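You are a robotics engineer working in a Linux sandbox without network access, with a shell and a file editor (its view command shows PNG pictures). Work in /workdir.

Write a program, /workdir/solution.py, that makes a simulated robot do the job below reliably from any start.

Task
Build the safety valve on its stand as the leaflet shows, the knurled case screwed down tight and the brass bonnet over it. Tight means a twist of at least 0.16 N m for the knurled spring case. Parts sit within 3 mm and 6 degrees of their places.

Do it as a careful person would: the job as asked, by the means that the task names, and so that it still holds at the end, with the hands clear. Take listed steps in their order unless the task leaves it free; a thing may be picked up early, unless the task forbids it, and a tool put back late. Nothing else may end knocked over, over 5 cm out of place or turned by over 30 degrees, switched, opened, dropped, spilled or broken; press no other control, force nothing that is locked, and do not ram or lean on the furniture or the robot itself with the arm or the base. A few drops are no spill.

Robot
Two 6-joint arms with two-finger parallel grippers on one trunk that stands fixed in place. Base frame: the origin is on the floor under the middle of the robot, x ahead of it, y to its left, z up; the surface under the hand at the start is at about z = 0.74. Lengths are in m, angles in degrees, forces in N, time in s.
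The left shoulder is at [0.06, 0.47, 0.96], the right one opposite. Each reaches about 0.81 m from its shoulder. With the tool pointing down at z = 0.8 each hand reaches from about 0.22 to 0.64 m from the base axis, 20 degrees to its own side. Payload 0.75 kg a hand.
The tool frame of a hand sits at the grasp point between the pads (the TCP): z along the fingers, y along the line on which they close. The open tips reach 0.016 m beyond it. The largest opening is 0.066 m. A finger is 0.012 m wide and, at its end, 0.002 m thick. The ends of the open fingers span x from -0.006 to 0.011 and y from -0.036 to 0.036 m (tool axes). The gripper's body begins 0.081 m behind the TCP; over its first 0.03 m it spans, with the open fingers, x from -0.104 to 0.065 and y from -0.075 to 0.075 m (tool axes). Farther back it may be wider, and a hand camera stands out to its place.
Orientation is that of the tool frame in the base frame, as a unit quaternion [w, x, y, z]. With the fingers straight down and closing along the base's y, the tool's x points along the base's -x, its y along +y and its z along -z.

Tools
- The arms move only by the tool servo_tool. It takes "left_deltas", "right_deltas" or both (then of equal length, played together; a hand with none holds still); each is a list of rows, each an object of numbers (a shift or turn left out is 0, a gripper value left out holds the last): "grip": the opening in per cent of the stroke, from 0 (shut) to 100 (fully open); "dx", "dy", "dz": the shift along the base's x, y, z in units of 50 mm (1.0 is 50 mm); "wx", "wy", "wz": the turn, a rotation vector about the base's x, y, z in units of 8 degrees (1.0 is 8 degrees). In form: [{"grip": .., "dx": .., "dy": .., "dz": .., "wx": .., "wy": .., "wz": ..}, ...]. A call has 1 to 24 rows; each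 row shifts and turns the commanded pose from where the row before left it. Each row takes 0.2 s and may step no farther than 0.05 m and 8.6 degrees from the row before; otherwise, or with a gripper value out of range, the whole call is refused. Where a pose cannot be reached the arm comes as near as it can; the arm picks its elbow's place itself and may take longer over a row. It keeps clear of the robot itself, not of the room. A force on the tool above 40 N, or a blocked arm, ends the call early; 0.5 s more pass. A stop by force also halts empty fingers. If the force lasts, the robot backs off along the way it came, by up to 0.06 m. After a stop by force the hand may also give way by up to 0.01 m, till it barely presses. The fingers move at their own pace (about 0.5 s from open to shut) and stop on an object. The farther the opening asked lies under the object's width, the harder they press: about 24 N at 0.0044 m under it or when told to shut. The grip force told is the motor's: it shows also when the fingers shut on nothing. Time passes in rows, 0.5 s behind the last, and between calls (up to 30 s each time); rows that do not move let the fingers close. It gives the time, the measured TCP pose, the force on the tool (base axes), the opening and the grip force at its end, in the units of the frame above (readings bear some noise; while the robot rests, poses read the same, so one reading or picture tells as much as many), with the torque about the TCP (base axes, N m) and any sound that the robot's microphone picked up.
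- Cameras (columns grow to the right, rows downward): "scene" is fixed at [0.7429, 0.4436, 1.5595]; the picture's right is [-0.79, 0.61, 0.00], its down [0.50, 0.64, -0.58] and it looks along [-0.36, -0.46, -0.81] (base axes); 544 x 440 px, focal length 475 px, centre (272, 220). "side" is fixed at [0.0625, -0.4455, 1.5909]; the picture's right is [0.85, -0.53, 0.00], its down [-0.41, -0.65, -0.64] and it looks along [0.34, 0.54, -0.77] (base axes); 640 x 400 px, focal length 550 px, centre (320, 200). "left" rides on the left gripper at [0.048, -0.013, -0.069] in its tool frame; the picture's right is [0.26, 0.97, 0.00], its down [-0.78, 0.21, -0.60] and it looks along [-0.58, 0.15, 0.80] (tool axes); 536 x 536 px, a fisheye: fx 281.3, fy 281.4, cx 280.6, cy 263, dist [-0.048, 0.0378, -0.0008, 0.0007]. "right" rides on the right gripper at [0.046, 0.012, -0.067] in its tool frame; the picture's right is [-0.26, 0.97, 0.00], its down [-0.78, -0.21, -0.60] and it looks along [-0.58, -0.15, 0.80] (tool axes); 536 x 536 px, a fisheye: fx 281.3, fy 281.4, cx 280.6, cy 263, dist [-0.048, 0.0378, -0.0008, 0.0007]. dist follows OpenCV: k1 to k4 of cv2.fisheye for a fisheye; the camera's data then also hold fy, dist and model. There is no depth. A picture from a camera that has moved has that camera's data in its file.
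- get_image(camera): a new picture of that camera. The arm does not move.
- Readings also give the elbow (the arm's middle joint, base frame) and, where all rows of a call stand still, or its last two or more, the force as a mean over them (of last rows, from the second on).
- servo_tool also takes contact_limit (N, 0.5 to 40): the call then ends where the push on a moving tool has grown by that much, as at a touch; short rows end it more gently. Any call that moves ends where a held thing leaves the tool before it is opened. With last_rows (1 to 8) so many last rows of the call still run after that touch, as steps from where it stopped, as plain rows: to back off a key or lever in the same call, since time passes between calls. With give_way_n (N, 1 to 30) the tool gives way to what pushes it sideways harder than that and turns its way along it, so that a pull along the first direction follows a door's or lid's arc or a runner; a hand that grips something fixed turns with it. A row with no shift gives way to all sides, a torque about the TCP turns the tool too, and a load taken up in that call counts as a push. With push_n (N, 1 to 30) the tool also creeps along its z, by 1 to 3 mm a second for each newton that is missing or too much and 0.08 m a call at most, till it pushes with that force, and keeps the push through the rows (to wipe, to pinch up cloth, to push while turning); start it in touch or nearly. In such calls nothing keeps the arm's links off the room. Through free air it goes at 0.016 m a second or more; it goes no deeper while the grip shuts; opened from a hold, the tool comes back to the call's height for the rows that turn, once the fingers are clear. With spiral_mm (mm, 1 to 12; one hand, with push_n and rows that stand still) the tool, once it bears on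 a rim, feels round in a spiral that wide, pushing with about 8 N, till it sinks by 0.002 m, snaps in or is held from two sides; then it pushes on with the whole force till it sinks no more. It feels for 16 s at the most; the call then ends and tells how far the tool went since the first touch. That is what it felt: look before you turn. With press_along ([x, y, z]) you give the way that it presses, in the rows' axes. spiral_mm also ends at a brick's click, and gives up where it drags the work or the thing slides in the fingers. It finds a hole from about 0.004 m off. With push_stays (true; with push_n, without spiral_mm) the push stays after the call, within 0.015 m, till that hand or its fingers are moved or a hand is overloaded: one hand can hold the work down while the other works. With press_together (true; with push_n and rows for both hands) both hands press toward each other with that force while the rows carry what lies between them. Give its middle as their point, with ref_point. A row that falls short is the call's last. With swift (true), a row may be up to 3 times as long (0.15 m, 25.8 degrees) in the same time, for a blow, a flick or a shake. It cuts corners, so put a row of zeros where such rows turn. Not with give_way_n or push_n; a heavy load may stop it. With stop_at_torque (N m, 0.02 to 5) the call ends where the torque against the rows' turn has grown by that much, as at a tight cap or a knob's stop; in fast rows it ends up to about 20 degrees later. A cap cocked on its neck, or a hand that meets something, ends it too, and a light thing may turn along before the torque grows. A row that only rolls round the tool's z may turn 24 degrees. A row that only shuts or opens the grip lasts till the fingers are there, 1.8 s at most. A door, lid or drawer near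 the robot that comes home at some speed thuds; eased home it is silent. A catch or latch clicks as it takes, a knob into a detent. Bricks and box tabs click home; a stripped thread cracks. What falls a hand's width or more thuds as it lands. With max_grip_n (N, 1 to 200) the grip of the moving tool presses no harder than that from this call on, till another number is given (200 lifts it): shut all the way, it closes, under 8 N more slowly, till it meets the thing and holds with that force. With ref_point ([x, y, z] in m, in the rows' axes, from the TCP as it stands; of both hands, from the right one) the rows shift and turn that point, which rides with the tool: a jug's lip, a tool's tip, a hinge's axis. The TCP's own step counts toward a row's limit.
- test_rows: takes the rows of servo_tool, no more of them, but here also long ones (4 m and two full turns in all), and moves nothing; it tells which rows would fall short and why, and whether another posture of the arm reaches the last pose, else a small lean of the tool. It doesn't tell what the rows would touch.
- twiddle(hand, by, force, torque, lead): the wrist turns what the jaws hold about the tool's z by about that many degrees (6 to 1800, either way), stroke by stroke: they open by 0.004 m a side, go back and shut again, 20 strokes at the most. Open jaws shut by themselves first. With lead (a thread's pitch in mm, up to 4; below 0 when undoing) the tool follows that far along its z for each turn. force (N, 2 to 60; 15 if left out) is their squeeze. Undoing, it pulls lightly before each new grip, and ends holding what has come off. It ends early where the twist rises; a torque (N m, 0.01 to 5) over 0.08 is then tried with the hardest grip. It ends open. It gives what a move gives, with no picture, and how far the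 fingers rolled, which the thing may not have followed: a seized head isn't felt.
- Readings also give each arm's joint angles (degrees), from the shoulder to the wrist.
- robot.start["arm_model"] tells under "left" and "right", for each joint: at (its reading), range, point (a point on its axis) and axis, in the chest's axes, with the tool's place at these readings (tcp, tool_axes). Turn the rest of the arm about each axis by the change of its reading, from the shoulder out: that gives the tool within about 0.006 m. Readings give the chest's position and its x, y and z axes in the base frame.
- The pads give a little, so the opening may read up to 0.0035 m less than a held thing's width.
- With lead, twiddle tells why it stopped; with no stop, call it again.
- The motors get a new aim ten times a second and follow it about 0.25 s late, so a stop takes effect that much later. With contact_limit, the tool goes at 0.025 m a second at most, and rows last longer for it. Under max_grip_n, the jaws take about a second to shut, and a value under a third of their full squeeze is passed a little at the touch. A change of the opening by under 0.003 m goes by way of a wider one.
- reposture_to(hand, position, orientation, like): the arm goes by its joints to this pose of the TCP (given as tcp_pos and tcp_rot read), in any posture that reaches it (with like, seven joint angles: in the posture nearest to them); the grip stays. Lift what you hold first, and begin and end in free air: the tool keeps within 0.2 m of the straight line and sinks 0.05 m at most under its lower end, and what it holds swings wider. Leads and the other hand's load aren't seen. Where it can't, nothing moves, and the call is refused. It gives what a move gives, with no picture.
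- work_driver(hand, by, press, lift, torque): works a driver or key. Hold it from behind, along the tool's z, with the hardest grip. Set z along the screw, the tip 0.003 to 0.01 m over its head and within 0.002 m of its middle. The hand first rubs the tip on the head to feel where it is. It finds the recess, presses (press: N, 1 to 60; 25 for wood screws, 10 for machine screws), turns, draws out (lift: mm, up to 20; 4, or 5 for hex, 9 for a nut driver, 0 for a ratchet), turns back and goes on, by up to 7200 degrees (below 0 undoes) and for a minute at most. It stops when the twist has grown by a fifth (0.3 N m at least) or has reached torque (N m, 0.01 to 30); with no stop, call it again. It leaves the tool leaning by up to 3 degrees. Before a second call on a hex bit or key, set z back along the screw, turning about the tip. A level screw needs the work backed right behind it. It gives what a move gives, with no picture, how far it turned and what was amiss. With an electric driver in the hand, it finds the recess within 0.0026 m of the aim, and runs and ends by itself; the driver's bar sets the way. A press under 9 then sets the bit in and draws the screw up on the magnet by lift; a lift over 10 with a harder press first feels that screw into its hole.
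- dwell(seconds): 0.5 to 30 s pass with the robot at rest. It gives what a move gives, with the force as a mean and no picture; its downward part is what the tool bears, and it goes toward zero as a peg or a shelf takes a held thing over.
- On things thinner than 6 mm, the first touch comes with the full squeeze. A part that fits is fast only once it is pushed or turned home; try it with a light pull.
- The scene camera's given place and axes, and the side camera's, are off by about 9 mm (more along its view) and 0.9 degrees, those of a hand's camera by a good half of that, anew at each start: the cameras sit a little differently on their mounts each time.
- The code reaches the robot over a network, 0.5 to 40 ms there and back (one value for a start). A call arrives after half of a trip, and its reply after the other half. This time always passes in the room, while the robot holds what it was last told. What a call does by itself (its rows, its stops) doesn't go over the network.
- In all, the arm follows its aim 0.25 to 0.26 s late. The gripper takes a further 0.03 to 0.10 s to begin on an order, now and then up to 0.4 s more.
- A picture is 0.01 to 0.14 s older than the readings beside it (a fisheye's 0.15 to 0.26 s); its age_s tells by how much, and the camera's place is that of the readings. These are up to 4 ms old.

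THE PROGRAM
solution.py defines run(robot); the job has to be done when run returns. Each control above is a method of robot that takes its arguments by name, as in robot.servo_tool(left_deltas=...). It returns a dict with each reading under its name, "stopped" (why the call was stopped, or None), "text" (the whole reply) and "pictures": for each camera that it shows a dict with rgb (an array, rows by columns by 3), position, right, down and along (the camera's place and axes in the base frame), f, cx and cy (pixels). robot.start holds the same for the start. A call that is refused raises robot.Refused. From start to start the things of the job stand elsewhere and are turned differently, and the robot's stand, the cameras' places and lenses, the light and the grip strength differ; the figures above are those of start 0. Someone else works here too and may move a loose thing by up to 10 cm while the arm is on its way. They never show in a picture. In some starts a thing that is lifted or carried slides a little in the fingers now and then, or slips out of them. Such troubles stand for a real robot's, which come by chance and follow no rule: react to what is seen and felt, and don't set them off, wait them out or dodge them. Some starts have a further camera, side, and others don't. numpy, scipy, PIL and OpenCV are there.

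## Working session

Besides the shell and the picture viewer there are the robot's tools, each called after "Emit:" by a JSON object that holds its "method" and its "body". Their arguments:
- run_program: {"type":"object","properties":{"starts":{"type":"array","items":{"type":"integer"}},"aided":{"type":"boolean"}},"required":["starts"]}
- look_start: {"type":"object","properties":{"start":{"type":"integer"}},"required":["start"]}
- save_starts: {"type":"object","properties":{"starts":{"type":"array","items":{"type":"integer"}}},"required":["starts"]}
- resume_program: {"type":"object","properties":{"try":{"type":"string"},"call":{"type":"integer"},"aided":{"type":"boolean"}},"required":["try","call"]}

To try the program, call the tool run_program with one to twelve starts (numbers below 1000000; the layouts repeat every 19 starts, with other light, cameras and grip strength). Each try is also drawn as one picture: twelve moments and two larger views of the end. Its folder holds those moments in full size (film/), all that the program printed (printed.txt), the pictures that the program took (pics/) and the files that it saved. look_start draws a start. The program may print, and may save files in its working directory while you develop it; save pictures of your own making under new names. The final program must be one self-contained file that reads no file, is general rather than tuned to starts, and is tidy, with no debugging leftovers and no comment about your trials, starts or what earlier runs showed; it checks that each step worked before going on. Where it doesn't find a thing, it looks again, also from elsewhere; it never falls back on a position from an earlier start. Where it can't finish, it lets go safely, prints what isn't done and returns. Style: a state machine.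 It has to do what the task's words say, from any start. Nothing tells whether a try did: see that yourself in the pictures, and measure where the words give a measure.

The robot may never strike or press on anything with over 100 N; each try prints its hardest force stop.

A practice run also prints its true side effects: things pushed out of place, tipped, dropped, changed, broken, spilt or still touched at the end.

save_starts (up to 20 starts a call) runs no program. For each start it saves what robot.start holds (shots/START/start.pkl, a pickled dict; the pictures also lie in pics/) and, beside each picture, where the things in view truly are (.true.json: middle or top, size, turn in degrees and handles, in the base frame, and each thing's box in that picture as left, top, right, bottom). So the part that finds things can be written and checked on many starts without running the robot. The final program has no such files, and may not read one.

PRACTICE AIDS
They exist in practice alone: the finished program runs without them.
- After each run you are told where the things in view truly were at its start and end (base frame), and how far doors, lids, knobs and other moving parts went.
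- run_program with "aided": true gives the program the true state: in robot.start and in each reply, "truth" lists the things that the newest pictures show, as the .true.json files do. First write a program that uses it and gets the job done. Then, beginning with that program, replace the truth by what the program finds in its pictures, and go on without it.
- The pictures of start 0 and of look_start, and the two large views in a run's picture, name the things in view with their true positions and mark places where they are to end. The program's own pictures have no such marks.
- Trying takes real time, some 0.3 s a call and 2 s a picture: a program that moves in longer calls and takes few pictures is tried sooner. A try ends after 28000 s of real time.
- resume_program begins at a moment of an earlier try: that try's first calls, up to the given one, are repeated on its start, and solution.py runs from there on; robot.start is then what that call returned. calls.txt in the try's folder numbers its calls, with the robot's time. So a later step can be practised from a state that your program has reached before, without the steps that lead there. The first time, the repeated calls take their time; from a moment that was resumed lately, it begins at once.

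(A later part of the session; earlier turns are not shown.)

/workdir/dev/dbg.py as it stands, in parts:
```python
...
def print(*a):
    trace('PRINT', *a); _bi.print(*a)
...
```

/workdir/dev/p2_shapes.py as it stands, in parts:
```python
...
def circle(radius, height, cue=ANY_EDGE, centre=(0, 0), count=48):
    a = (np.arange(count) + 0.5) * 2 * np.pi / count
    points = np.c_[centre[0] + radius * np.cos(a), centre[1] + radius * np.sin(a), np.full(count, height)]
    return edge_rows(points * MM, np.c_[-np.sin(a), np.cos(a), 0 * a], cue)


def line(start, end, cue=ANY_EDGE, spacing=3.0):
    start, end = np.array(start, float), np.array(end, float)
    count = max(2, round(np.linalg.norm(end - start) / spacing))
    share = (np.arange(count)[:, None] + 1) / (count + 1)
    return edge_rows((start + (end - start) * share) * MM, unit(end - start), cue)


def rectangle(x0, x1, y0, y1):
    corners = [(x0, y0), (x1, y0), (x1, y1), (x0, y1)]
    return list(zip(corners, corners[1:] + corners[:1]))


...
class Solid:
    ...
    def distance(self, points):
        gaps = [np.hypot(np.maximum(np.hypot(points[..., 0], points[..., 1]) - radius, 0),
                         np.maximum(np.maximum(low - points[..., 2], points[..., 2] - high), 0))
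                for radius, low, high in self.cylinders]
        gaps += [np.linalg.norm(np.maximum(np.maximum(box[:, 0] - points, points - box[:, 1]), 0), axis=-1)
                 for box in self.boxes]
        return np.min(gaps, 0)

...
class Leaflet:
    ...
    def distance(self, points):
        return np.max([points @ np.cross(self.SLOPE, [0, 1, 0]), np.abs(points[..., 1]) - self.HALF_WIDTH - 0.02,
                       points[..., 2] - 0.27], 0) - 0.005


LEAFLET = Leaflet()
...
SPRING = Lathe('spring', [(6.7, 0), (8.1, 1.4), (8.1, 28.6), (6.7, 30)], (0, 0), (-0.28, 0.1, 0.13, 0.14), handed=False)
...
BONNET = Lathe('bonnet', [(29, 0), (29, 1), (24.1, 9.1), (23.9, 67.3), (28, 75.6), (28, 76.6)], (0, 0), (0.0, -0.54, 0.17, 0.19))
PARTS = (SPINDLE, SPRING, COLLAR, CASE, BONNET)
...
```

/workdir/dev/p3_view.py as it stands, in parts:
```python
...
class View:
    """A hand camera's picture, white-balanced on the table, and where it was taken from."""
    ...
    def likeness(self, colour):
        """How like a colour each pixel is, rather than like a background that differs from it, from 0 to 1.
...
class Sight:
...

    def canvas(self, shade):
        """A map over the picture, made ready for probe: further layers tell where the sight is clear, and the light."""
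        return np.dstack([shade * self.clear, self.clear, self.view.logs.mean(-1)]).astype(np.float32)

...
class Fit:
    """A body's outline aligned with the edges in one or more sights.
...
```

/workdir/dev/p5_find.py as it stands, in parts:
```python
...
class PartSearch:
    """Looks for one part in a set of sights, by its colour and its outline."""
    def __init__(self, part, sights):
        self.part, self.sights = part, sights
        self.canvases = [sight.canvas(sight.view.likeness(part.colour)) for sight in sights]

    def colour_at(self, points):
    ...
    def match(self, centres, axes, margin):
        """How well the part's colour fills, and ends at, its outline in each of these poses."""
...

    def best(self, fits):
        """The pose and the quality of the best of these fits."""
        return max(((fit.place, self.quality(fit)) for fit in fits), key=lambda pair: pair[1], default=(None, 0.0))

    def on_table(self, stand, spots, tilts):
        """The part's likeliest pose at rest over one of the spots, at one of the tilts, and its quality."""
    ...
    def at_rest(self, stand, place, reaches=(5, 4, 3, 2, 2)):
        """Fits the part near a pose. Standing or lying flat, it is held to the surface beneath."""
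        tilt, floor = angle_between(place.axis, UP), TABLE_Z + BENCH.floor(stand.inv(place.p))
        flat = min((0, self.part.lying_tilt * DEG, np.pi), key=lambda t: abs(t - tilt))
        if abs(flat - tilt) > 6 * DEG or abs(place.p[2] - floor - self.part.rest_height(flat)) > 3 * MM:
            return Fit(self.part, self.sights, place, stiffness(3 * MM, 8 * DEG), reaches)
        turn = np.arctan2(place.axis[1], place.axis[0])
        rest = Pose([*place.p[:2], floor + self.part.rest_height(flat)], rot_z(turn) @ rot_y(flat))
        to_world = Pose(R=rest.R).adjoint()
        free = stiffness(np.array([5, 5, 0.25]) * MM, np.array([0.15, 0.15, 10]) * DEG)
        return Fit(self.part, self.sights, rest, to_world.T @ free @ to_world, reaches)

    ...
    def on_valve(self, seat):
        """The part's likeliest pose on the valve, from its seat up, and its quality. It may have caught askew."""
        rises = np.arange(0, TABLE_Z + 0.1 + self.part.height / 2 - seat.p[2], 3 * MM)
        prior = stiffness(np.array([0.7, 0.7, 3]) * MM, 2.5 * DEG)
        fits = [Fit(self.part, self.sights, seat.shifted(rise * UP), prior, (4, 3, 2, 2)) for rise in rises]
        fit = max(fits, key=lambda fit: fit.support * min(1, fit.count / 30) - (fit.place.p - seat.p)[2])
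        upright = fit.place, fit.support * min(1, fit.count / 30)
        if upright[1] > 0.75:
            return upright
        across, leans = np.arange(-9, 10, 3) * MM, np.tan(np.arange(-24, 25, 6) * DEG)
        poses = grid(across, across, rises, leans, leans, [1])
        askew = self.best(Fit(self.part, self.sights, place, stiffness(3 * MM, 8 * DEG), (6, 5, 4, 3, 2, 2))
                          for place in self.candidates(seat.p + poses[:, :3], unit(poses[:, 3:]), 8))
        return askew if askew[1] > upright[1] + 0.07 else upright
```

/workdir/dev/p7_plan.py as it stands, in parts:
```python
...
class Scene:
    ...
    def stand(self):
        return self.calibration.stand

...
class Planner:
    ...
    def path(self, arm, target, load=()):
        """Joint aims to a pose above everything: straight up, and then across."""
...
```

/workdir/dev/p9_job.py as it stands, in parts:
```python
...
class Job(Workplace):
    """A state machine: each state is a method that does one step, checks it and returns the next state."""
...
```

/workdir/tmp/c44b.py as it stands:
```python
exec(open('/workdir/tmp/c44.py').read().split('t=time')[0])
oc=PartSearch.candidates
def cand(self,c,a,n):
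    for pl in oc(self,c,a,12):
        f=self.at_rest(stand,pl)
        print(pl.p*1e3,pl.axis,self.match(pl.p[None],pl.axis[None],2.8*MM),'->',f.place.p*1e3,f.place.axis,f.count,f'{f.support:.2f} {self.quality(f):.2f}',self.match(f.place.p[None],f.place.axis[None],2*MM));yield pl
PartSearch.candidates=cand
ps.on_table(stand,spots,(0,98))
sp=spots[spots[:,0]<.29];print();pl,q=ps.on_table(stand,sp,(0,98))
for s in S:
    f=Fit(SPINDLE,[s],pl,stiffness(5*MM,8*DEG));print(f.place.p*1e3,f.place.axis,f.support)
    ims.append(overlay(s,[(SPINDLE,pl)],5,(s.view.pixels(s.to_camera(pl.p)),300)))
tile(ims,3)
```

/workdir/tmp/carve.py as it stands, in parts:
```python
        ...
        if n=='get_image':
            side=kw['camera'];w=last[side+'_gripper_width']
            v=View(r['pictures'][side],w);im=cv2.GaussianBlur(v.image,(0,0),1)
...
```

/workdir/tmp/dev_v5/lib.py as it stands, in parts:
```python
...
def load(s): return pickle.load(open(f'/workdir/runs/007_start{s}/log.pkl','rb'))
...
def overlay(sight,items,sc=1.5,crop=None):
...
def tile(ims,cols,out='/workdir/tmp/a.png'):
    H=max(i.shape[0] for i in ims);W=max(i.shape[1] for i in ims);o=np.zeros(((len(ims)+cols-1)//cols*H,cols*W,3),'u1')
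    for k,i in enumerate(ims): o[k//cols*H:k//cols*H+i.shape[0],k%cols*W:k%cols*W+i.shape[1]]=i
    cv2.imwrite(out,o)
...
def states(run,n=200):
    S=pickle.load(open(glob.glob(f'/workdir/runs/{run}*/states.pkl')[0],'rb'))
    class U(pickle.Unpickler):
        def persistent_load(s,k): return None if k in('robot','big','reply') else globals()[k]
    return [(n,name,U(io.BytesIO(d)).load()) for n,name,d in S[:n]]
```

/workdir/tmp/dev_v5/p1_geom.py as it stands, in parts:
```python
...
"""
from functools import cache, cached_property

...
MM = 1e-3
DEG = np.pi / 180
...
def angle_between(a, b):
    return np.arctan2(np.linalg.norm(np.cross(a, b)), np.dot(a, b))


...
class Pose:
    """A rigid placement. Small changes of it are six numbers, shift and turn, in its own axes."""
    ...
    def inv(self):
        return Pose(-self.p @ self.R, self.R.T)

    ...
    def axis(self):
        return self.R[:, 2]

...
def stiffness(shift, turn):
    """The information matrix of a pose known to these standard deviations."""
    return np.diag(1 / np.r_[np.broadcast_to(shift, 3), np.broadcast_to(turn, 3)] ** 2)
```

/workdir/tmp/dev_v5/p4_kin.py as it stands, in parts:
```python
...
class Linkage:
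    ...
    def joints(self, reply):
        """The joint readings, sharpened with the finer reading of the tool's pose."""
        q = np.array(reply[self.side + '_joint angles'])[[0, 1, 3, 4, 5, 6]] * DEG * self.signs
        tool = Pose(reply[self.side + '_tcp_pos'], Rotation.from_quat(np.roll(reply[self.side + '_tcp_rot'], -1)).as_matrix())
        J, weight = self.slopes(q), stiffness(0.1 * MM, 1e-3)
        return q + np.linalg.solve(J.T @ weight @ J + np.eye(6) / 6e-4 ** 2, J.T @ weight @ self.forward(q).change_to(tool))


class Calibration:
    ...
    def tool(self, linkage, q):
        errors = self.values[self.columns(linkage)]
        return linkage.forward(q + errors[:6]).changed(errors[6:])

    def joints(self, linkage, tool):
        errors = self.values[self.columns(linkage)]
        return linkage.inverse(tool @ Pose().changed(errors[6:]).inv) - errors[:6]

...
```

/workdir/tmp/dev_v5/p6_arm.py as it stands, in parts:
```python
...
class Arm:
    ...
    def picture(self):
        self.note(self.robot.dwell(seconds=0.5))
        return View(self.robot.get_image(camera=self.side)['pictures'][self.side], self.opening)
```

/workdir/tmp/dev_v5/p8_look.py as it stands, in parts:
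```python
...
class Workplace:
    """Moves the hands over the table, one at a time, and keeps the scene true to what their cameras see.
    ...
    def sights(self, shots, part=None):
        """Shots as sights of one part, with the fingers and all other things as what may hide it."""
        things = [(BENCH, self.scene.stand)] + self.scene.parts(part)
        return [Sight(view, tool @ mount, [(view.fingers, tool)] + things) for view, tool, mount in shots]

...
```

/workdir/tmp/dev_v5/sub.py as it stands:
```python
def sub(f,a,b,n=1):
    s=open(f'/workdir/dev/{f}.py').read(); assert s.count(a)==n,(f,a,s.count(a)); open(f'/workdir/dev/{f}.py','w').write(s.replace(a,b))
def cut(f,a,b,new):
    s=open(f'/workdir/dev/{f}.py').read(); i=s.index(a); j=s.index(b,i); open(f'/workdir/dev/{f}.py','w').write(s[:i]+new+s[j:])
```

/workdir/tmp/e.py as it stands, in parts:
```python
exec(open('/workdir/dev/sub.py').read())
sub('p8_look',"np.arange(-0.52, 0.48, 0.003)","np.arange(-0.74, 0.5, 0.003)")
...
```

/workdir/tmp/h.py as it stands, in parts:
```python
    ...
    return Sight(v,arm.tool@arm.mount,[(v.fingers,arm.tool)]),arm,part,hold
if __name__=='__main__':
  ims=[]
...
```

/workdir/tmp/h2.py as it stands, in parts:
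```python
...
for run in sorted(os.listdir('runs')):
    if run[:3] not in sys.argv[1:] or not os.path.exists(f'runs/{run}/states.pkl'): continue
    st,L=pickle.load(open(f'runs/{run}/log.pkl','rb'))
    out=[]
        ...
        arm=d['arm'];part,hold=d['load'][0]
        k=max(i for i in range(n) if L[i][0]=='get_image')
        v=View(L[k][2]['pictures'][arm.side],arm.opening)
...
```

View /workdir/tmp/a.png

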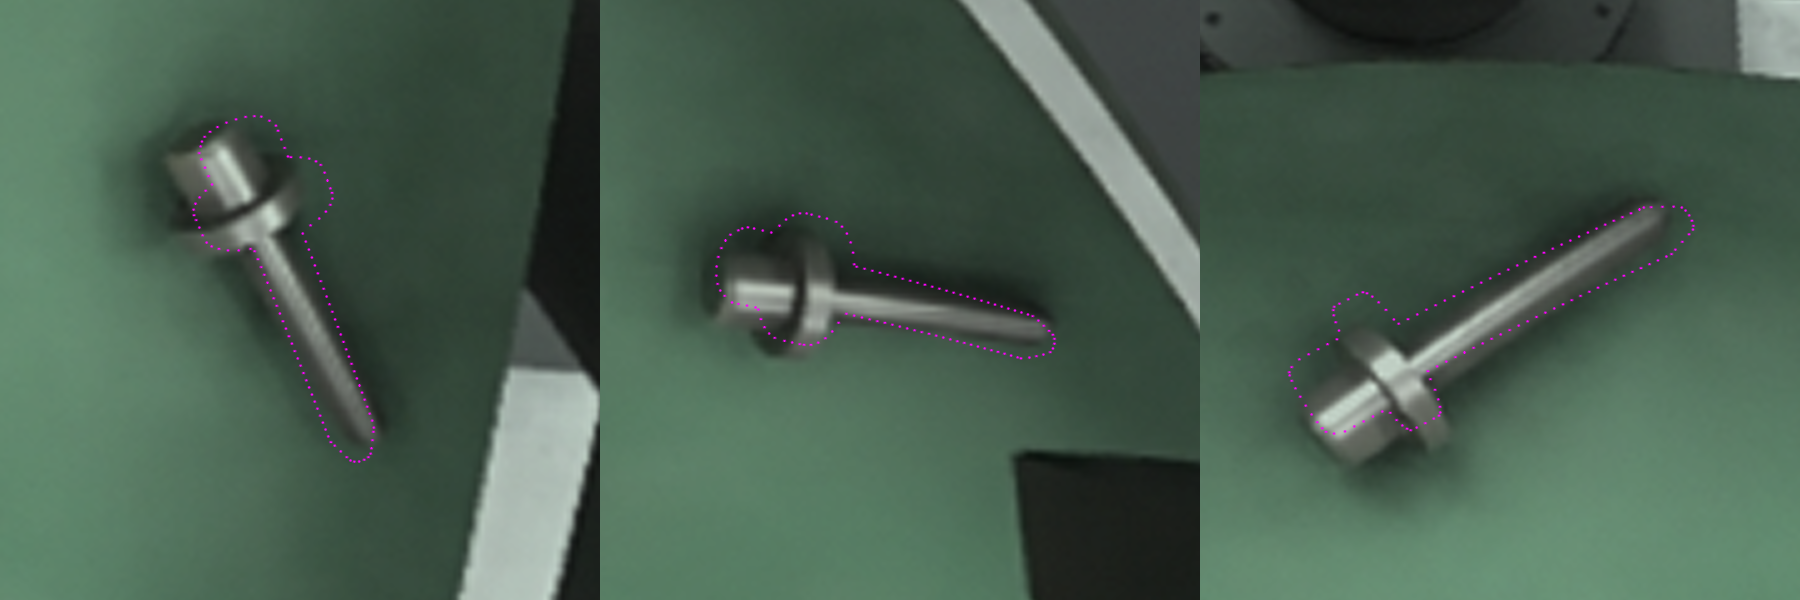

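```bash
cd /workdir; cp dev/p5_find.py tmp/p5_before.py; python3 - <<'E'
exec(open('dev/sub.py').read())
sub('p1_geom','from functools import','from copy import copy\nfrom functools import')
sub('p3_view','''    def canvas(self, shade):''','''    def repainted(self, shade):
        """The same sight, with a map over the picture in place of the picture."""
        sight = copy(self)
        sight.view = copy(self.view)
        sight.view.image = np.dstack([shade] * 3).astype(np.float32)
        return sight

    def canvas(self, shade):''')
sub('p5_find','''        self.canvases = [sight.canvas(sight.view.likeness(part.colour)) for sight in sights]
''','''        shades = [sight.view.likeness(part.colour) for sight in sights]
        self.canvases = [sight.canvas(shade) for sight, shade in zip(sights, shades)]
        self.masks = [sight.repainted(shade) for sight, shade in zip(sights, shades)]
''')
sub('p5_find','''    def best(self, fits):''','''    def fit(self, expected, prior, reaches):
        """The better of two fits: one led by the edges alone, and one led at first by where the part's colour ends."""
        rough = Fit(self.part, self.masks, expected, prior, reaches).place
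        return max(Fit(self.part, self.sights, expected, prior, reaches),
                   Fit(self.part, self.sights, expected, prior, (2, 2), rough), key=self.quality)

    def best(self, fits):''')
sub('p5_find','return Fit(self.part, self.sights, place, stiffness(3 * MM, 8 * DEG), reaches)','return self.fit(place, stiffness(3 * MM, 8 * DEG), reaches)')
sub('p5_find','return Fit(self.part, self.sights, rest, to_world.T @ free @ to_world, reaches)','return self.fit(rest, to_world.T @ free @ to_world, reaches)')
sub('p5_find','''        askew = self.best(Fit(self.part, self.sights, place, stiffness(3 * MM, 8 * DEG), (6, 5, 4, 3, 2, 2))''','''        askew = self.best(self.fit(place, stiffness(3 * MM, 8 * DEG), (6, 5, 4, 3, 2, 2))''')
E
python3 tmp/c44b.py | head -8; cat dev/replay.py; cat dev/truth.py
```

```text
0.7999402574779556 [ 0.4  -0.08  0.74]
0.7269828630524956 [ 0.4  -0.08  0.74]
0.8329409320058156 [ 0.4  -0.08  0.74]
[220.   -80.   748.99] [-0.5   0.86 -0.14] [0.75] -> [220.99 -79.76 749.12] [-0.56  0.82 -0.14] 346 0.62 0.62 [0.76]
[352.   -83.   758.99] [ 0.    0.99 -0.14] [0.6] -> [351.37 -82.32 758.85] [-0.02  0.99 -0.14] 345 0.57 0.57 [0.56]
[ 352.   -104.    758.99] [ 0.    0.99 -0.14] [0.58] -> [ 351.95 -105.24  758.87] [ 0.02  0.99 -0.14] 345 0.53 0.53 [0.54]
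[349.   -68.   758.99] [ 0.    0.99 -0.14] [0.57] -> [349.28 -66.36 758.92] [-0.02  0.99 -0.14] 317 0.61 0.61 [0.53]
[349.   -83.   758.99] [ 0.17 -0.98 -0.14] [0.57] -> [349.22 -84.12 758.7 ] [ 0.15 -0.98 -0.14] 356 0.57 0.57 [0.52]
exec(open('/workdir/dev/lib.py').read())
class End(BaseException): pass
class Fake:
    class Refused(Exception): pass
    def __init__(s,run,upto=10**9):
        s.start,s.log=pickle.load(open(glob.glob(f'/workdir/runs/{run}*/log.pkl')[0],'rb'));s.i=0;s.upto=min(upto,len(s.log))
    def __getattr__(s,name):
        def call(**kw):
            if s.i>=s.upto or s.log[s.i][0]!=name: raise End(f'{s.i} {name}')
            s.i+=1
            return s.log[s.i-1][2]
        return call
def replay(run,upto=10**9):
    job=Job(Fake(run,upto))
    try: job.run()
    except End as e: print('replay ended',e)
    return job
exec(open('/workdir/dev/ds.py').read())
def things(s):
    T={}
    for f in glob.glob(f'/workdir/shots/{s}/pics/*.true.json'):
        for t in json.load(open(f))['things']: T[t['name']]=t
    return T
class Rob:
    def __init__(s,n): s.start=pickle.load(open(f'/workdir/shots/{n}/start.pkl','rb'))
def true_job(s):
    job=Job(Rob(s));T=things(s)
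    for arm in job.arms:
        v=View(job.robot.start['pictures'][arm.side],arm.opening);job.calibrate(arm,v)
    for n,t in T.items():
        if n in NAMES: job.scene.places[NAMES[n]]=Pose(t['centre'],rot_z(t['yaw']*DEG)@rot_y(t['tilt']*DEG))
    t=T.get('safety valve leaflet')
    if t:
        R=rot_z((t['yaw']+90)*DEG);job.scene.leaflet=Pose([*t['centre'][:2],TABLE_Z]-R[:,0]*.0965,R)
    sp=grid(np.arange(0.27, 0.5, 0.015), np.arange(-0.33, 0.25, 0.015), [TABLE_Z]);job.scene.bare=sp[job.scene.distance(sp+.003*UP)>.045]
    return job
```

View /workdir/tmp/a.png

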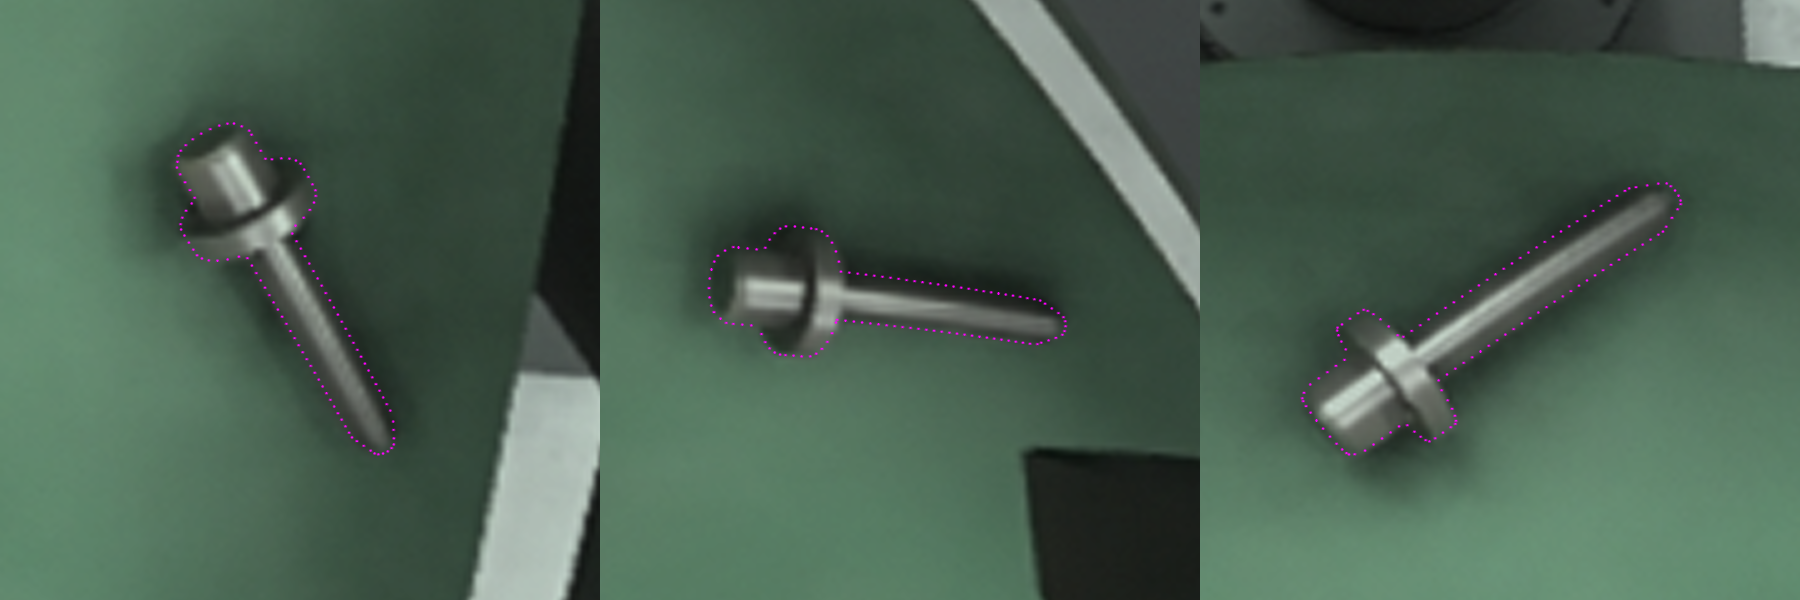

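```bash
cd /workdir; cat > tmp/stat.py <<'E'
exec(open('/workdir/dev/lib.py').read())
import os
def survey(run):
    st,L=pickle.load(open(f'runs/{run}/log.pkl','rb'));S=states(run,8)
    i=[k for k,s in enumerate(S) if s[1]=='survey'][-1];a,b,d=S[i][0],S[i+1][0],S[i+1][2]
    job=Job.__new__(Job);job.__dict__.update(d);cal=job.scene.calibration;shots=[]
    for k in range(a,b):
        if L[k][0]=='get_image':
            side=L[k][1]['camera'];arm=[x for x in job.arms if x.side==side][0];r=L[k-1][2]
            shots.append((View(L[k][2]['pictures'][side],r[side+'_gripper_width']),cal.tool(arm.linkage,arm.linkage.joints(r)),arm.mount))
    return job,shots
if __name__=='__main__':
  out=[]
  for run in sorted(os.listdir('runs'))[int(sys.argv[1])::2]:
    if run[:3] not in ('020','021','022','023','025') or not os.path.exists(f'runs/{run}/states.pkl'): continue
    try: job,shots=survey(run)
    except Exception as e: print(run,'skip',repr(e));continue
    for part in PARTS:
        true=job.scene.places.get(part)
        if not true: print(run,part.name,'missing');continue
        for sub in (shots[:3],shots[6:9]):
            ps=PartSearch(part,job.sights(sub,part));rec=[]
            ps.best=lambda fits:(rec.extend(fits),(None,0))[1]
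            SP=Workplace.SPOTS;spots=SP[np.linalg.norm((SP-job.scene.stand.p)[:,:2],axis=1)<.3]
            if job.scene.leaflet: spots=spots[LEAFLET.distance(job.scene.leaflet.inv(spots))>0]
            ps.on_table(job.scene.stand,spots,(0,part.lying_tilt))
            ps.on_table(job.scene.stand,spots[np.linalg.norm((spots-true.p)[:,:2],axis=1)>.05],(0,part.lying_tilt,25,48,70))
            for f in rec:
                dist=np.linalg.norm(f.place.p-true.p);ang=angle_between(f.place.axis,true.axis)
                if not part.handed: ang=min(ang,np.pi-ang)
                out.append((run,part.name,dist,ang,f.count,f.support,ps.match(f.place.p[None],f.place.axis[None],2*MM)[0],Fit(part,ps.masks,f.place,stiffness(1e-5,1e-4),(2,)).support,job.scene.stand.inv(f.place.p)))
  pickle.dump(out,open(f'tmp/stat{sys.argv[1]}.pkl','wb'))
E
export OMP_NUM_THREADS=1 OPENBLAS_NUM_THREADS=1; (timeout 570 python3 tmp/stat.py 0 & timeout 570 python3 tmp/stat.py 1; wait); ls tmp/stat*.pkl
```

```text
021_start1 spindle missing
021_start15 spindle missing
021_start5 collar missing
022_start8 collar missing
020_start12 spindle missing
022_start9 spindle missing
tmp/stat0.pkl
tmp/stat1.pkl
tmp/states.pkl
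```

```bash
cd /workdir; cat > tmp/stat2.py <<'E'
exec(open('/workdir/dev/lib.py').read())
R=sum((pickle.load(open(f'tmp/stat{i}.pkl','rb')) for i in (0,1)),[])
ims=[]
for col in (5,7):
  for part in PARTS:
    im=np.full((400,400,3),255,'u1')
    for k in range(0,400,40): cv2.line(im,(k,0),(k,400),(220,)*3);cv2.line(im,(0,k),(400,k),(220,)*3)
    for r in R:
        if r[1]!=part.name or r[4]<30: continue
        c=(0,160,0) if r[2]<.002 and r[3]<.15 else (0,0,255) if r[2]>.045 else None
        if c: cv2.circle(im,(int(r[6]*400),int(400-r[col]*400)),2,c,-1)
    cv2.putText(im,part.name+(' support' if col==5 else ' mask support')+' vs fill',(5,15),0,.5,(0,0,0));cv2.rectangle(im,(0,0),(399,399),(0,0,0));ims.append(im)
tile(ims,5)
for r in R:
    if r[2]>.045 and r[5]*min(1,r[6]/.5)*min(1,r[4]/30)>.62: print(r[:2],np.array(r[2:8]),r[8]*1e3)
E
python3 tmp/stat2.py
```

```text
('021_start1', 'spring') [  0.27   1.57 181.     0.64   0.54   0.52] [114.62   9.86   8.05]
('021_start1', 'spring') [  0.27   0.   179.     0.65   0.51   0.44] [107.43   6.51  14.95]
('021_start1', 'spring') [  0.27   1.57 181.     0.64   0.54   0.52] [114.62   9.86   8.05]
('021_start1', 'spring') [  0.27   0.   179.     0.65   0.51   0.44] [107.43   6.51  14.95]
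('021_start1', 'spring') [  0.27   1.28 174.     0.75   0.55   0.45] [112.77   8.94   8.31]
('021_start1', 'spring') [  0.27   0.84 174.     0.66   0.5    0.5 ] [118.58  11.29  13.12]
('021_start1', 'spring') [  0.27   0.   180.     0.64   0.63   0.64] [96.84  1.79 15.02]
('021_start1', 'spring') [  0.28   1.57 179.     0.63   0.51   0.51] [105.15  -2.98   8.2 ]
('021_start1', 'spring') [  0.28   1.57 178.     0.62   0.51   0.51] [105.19  -3.01   8.2 ]
('021_start1', 'spring') [  0.27   0.   180.     0.64   0.63   0.64] [96.84  1.79 15.02]
('021_start1', 'spring') [  0.27   0.79 177.     0.7    0.5    0.46] [94.84  5.06 10.5 ]
('021_start1', 'spring') [  0.28   1.57 179.     0.63   0.51   0.51] [105.15  -2.98   8.2 ]
('021_start1', 'spring') [  0.28   1.42 180.     0.67   0.56   0.58] [101.74  -0.61  12.35]
('021_start1', 'bonnet') [ 0.19  0.   55.    0.78  0.71  0.63] [-103.21  -60.25   38.23]
('021_start1', 'bonnet') [ 0.19  0.   55.    0.78  0.71  0.63] [-103.21  -60.25   38.23]
('021_start1', 'bonnet') [ 0.19  0.48 51.    0.74  0.63  0.35] [-104.3   -75.06   48.15]
('021_start1', 'bonnet') [ 0.2   0.68 59.    0.7   0.6   0.37] [-112.45  -74.01   52.03]
('023_start17', 'spring case') [ 0.28  1.57 59.    0.63  0.56  0.17] [-86.37 161.65  33.9 ]
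('023_start17', 'spring case') [ 0.28  1.57 59.    0.63  0.56  0.17] [-86.37 161.65  33.9 ]
('025_start44', 'spring case') [  0.25   1.44 179.     0.64   0.57   0.2 ] [-64.71 126.67  45.8 ]
('022_start11', 'spring case') [  0.24   1.61 208.     0.62   0.58   0.18] [-69.64 128.69  43.43]
('022_start7', 'spring case') [  0.28   1.57 195.     0.65   0.49   0.18] [-52.46 134.22  33.87]
('022_start7', 'spring case') [  0.28   1.57 195.     0.65   0.49   0.18] [-52.46 134.22  33.87]
('025_start43', 'spindle') [  0.06   1.71 197.     0.65   0.49   0.25] [183.64  73.15   9.02]
('025_start43', 'spindle') [  0.06   1.71 197.     0.65   0.49   0.25] [183.64  73.15   9.02]
('025_start43', 'spring case') [  0.28   1.29 227.     0.63   0.51   0.18] [-54.4  130.22  39.28]
```

View /workdir/tmp/a.png

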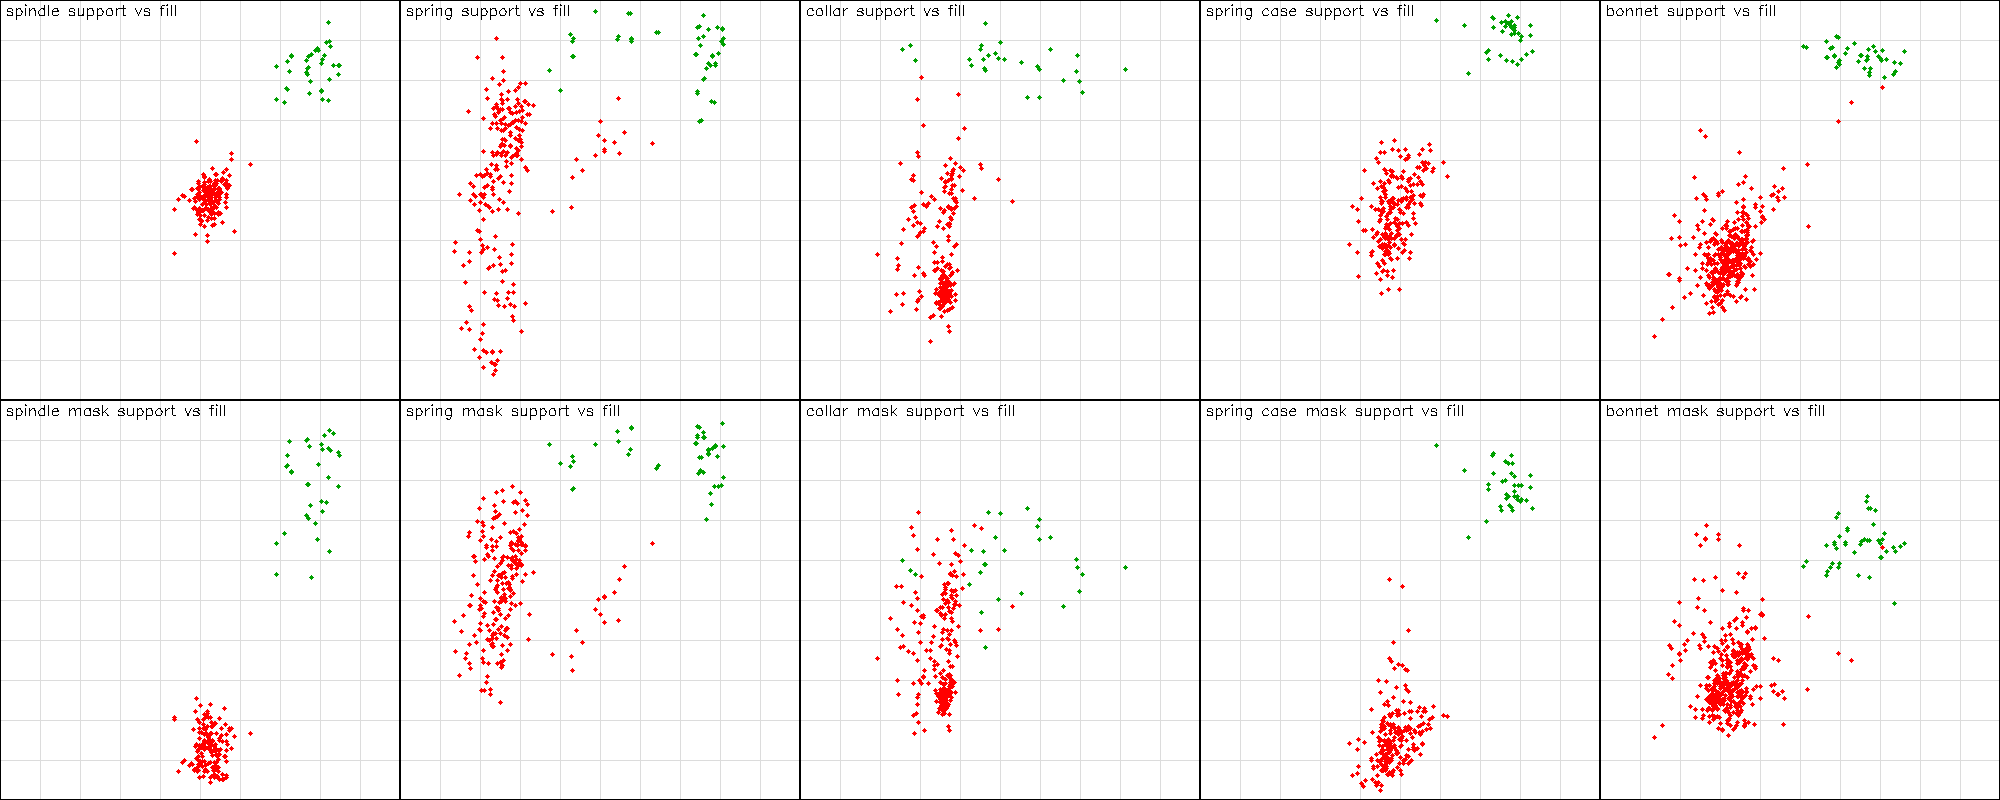

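```bash
cd /workdir; cat > tmp/s1.py <<'E'
exec(open('/workdir/tmp/stat.py').read().split('if __name__')[0])
job,shots=survey('021_start1');st=job.scene.stand;ims=[]
print({p.name:st.inv(pl.p)*1e3 for p,pl in job.scene.places.items()})
for s in job.sights(shots[:3]+shots[6:9],None):
    s.blockers=s.blockers[:1]
    ims.append(overlay(s,[(SPRING,st@Pose([.097,.002,.015])),(BONNET,st@Pose([-.103,-.06,.038]))],1.1))
tile(ims,3)
E
python3 tmp/s1.py
```

```text
{'bonnet': array([  78.5 , -120.64,   38.68]), 'spring case': array([-130.37, -128.71,   30.52]), 'collar': array([ 15.06, -54.73,  14.55]), 'spring': array([ -7.78, 254.03,  15.08])}
```

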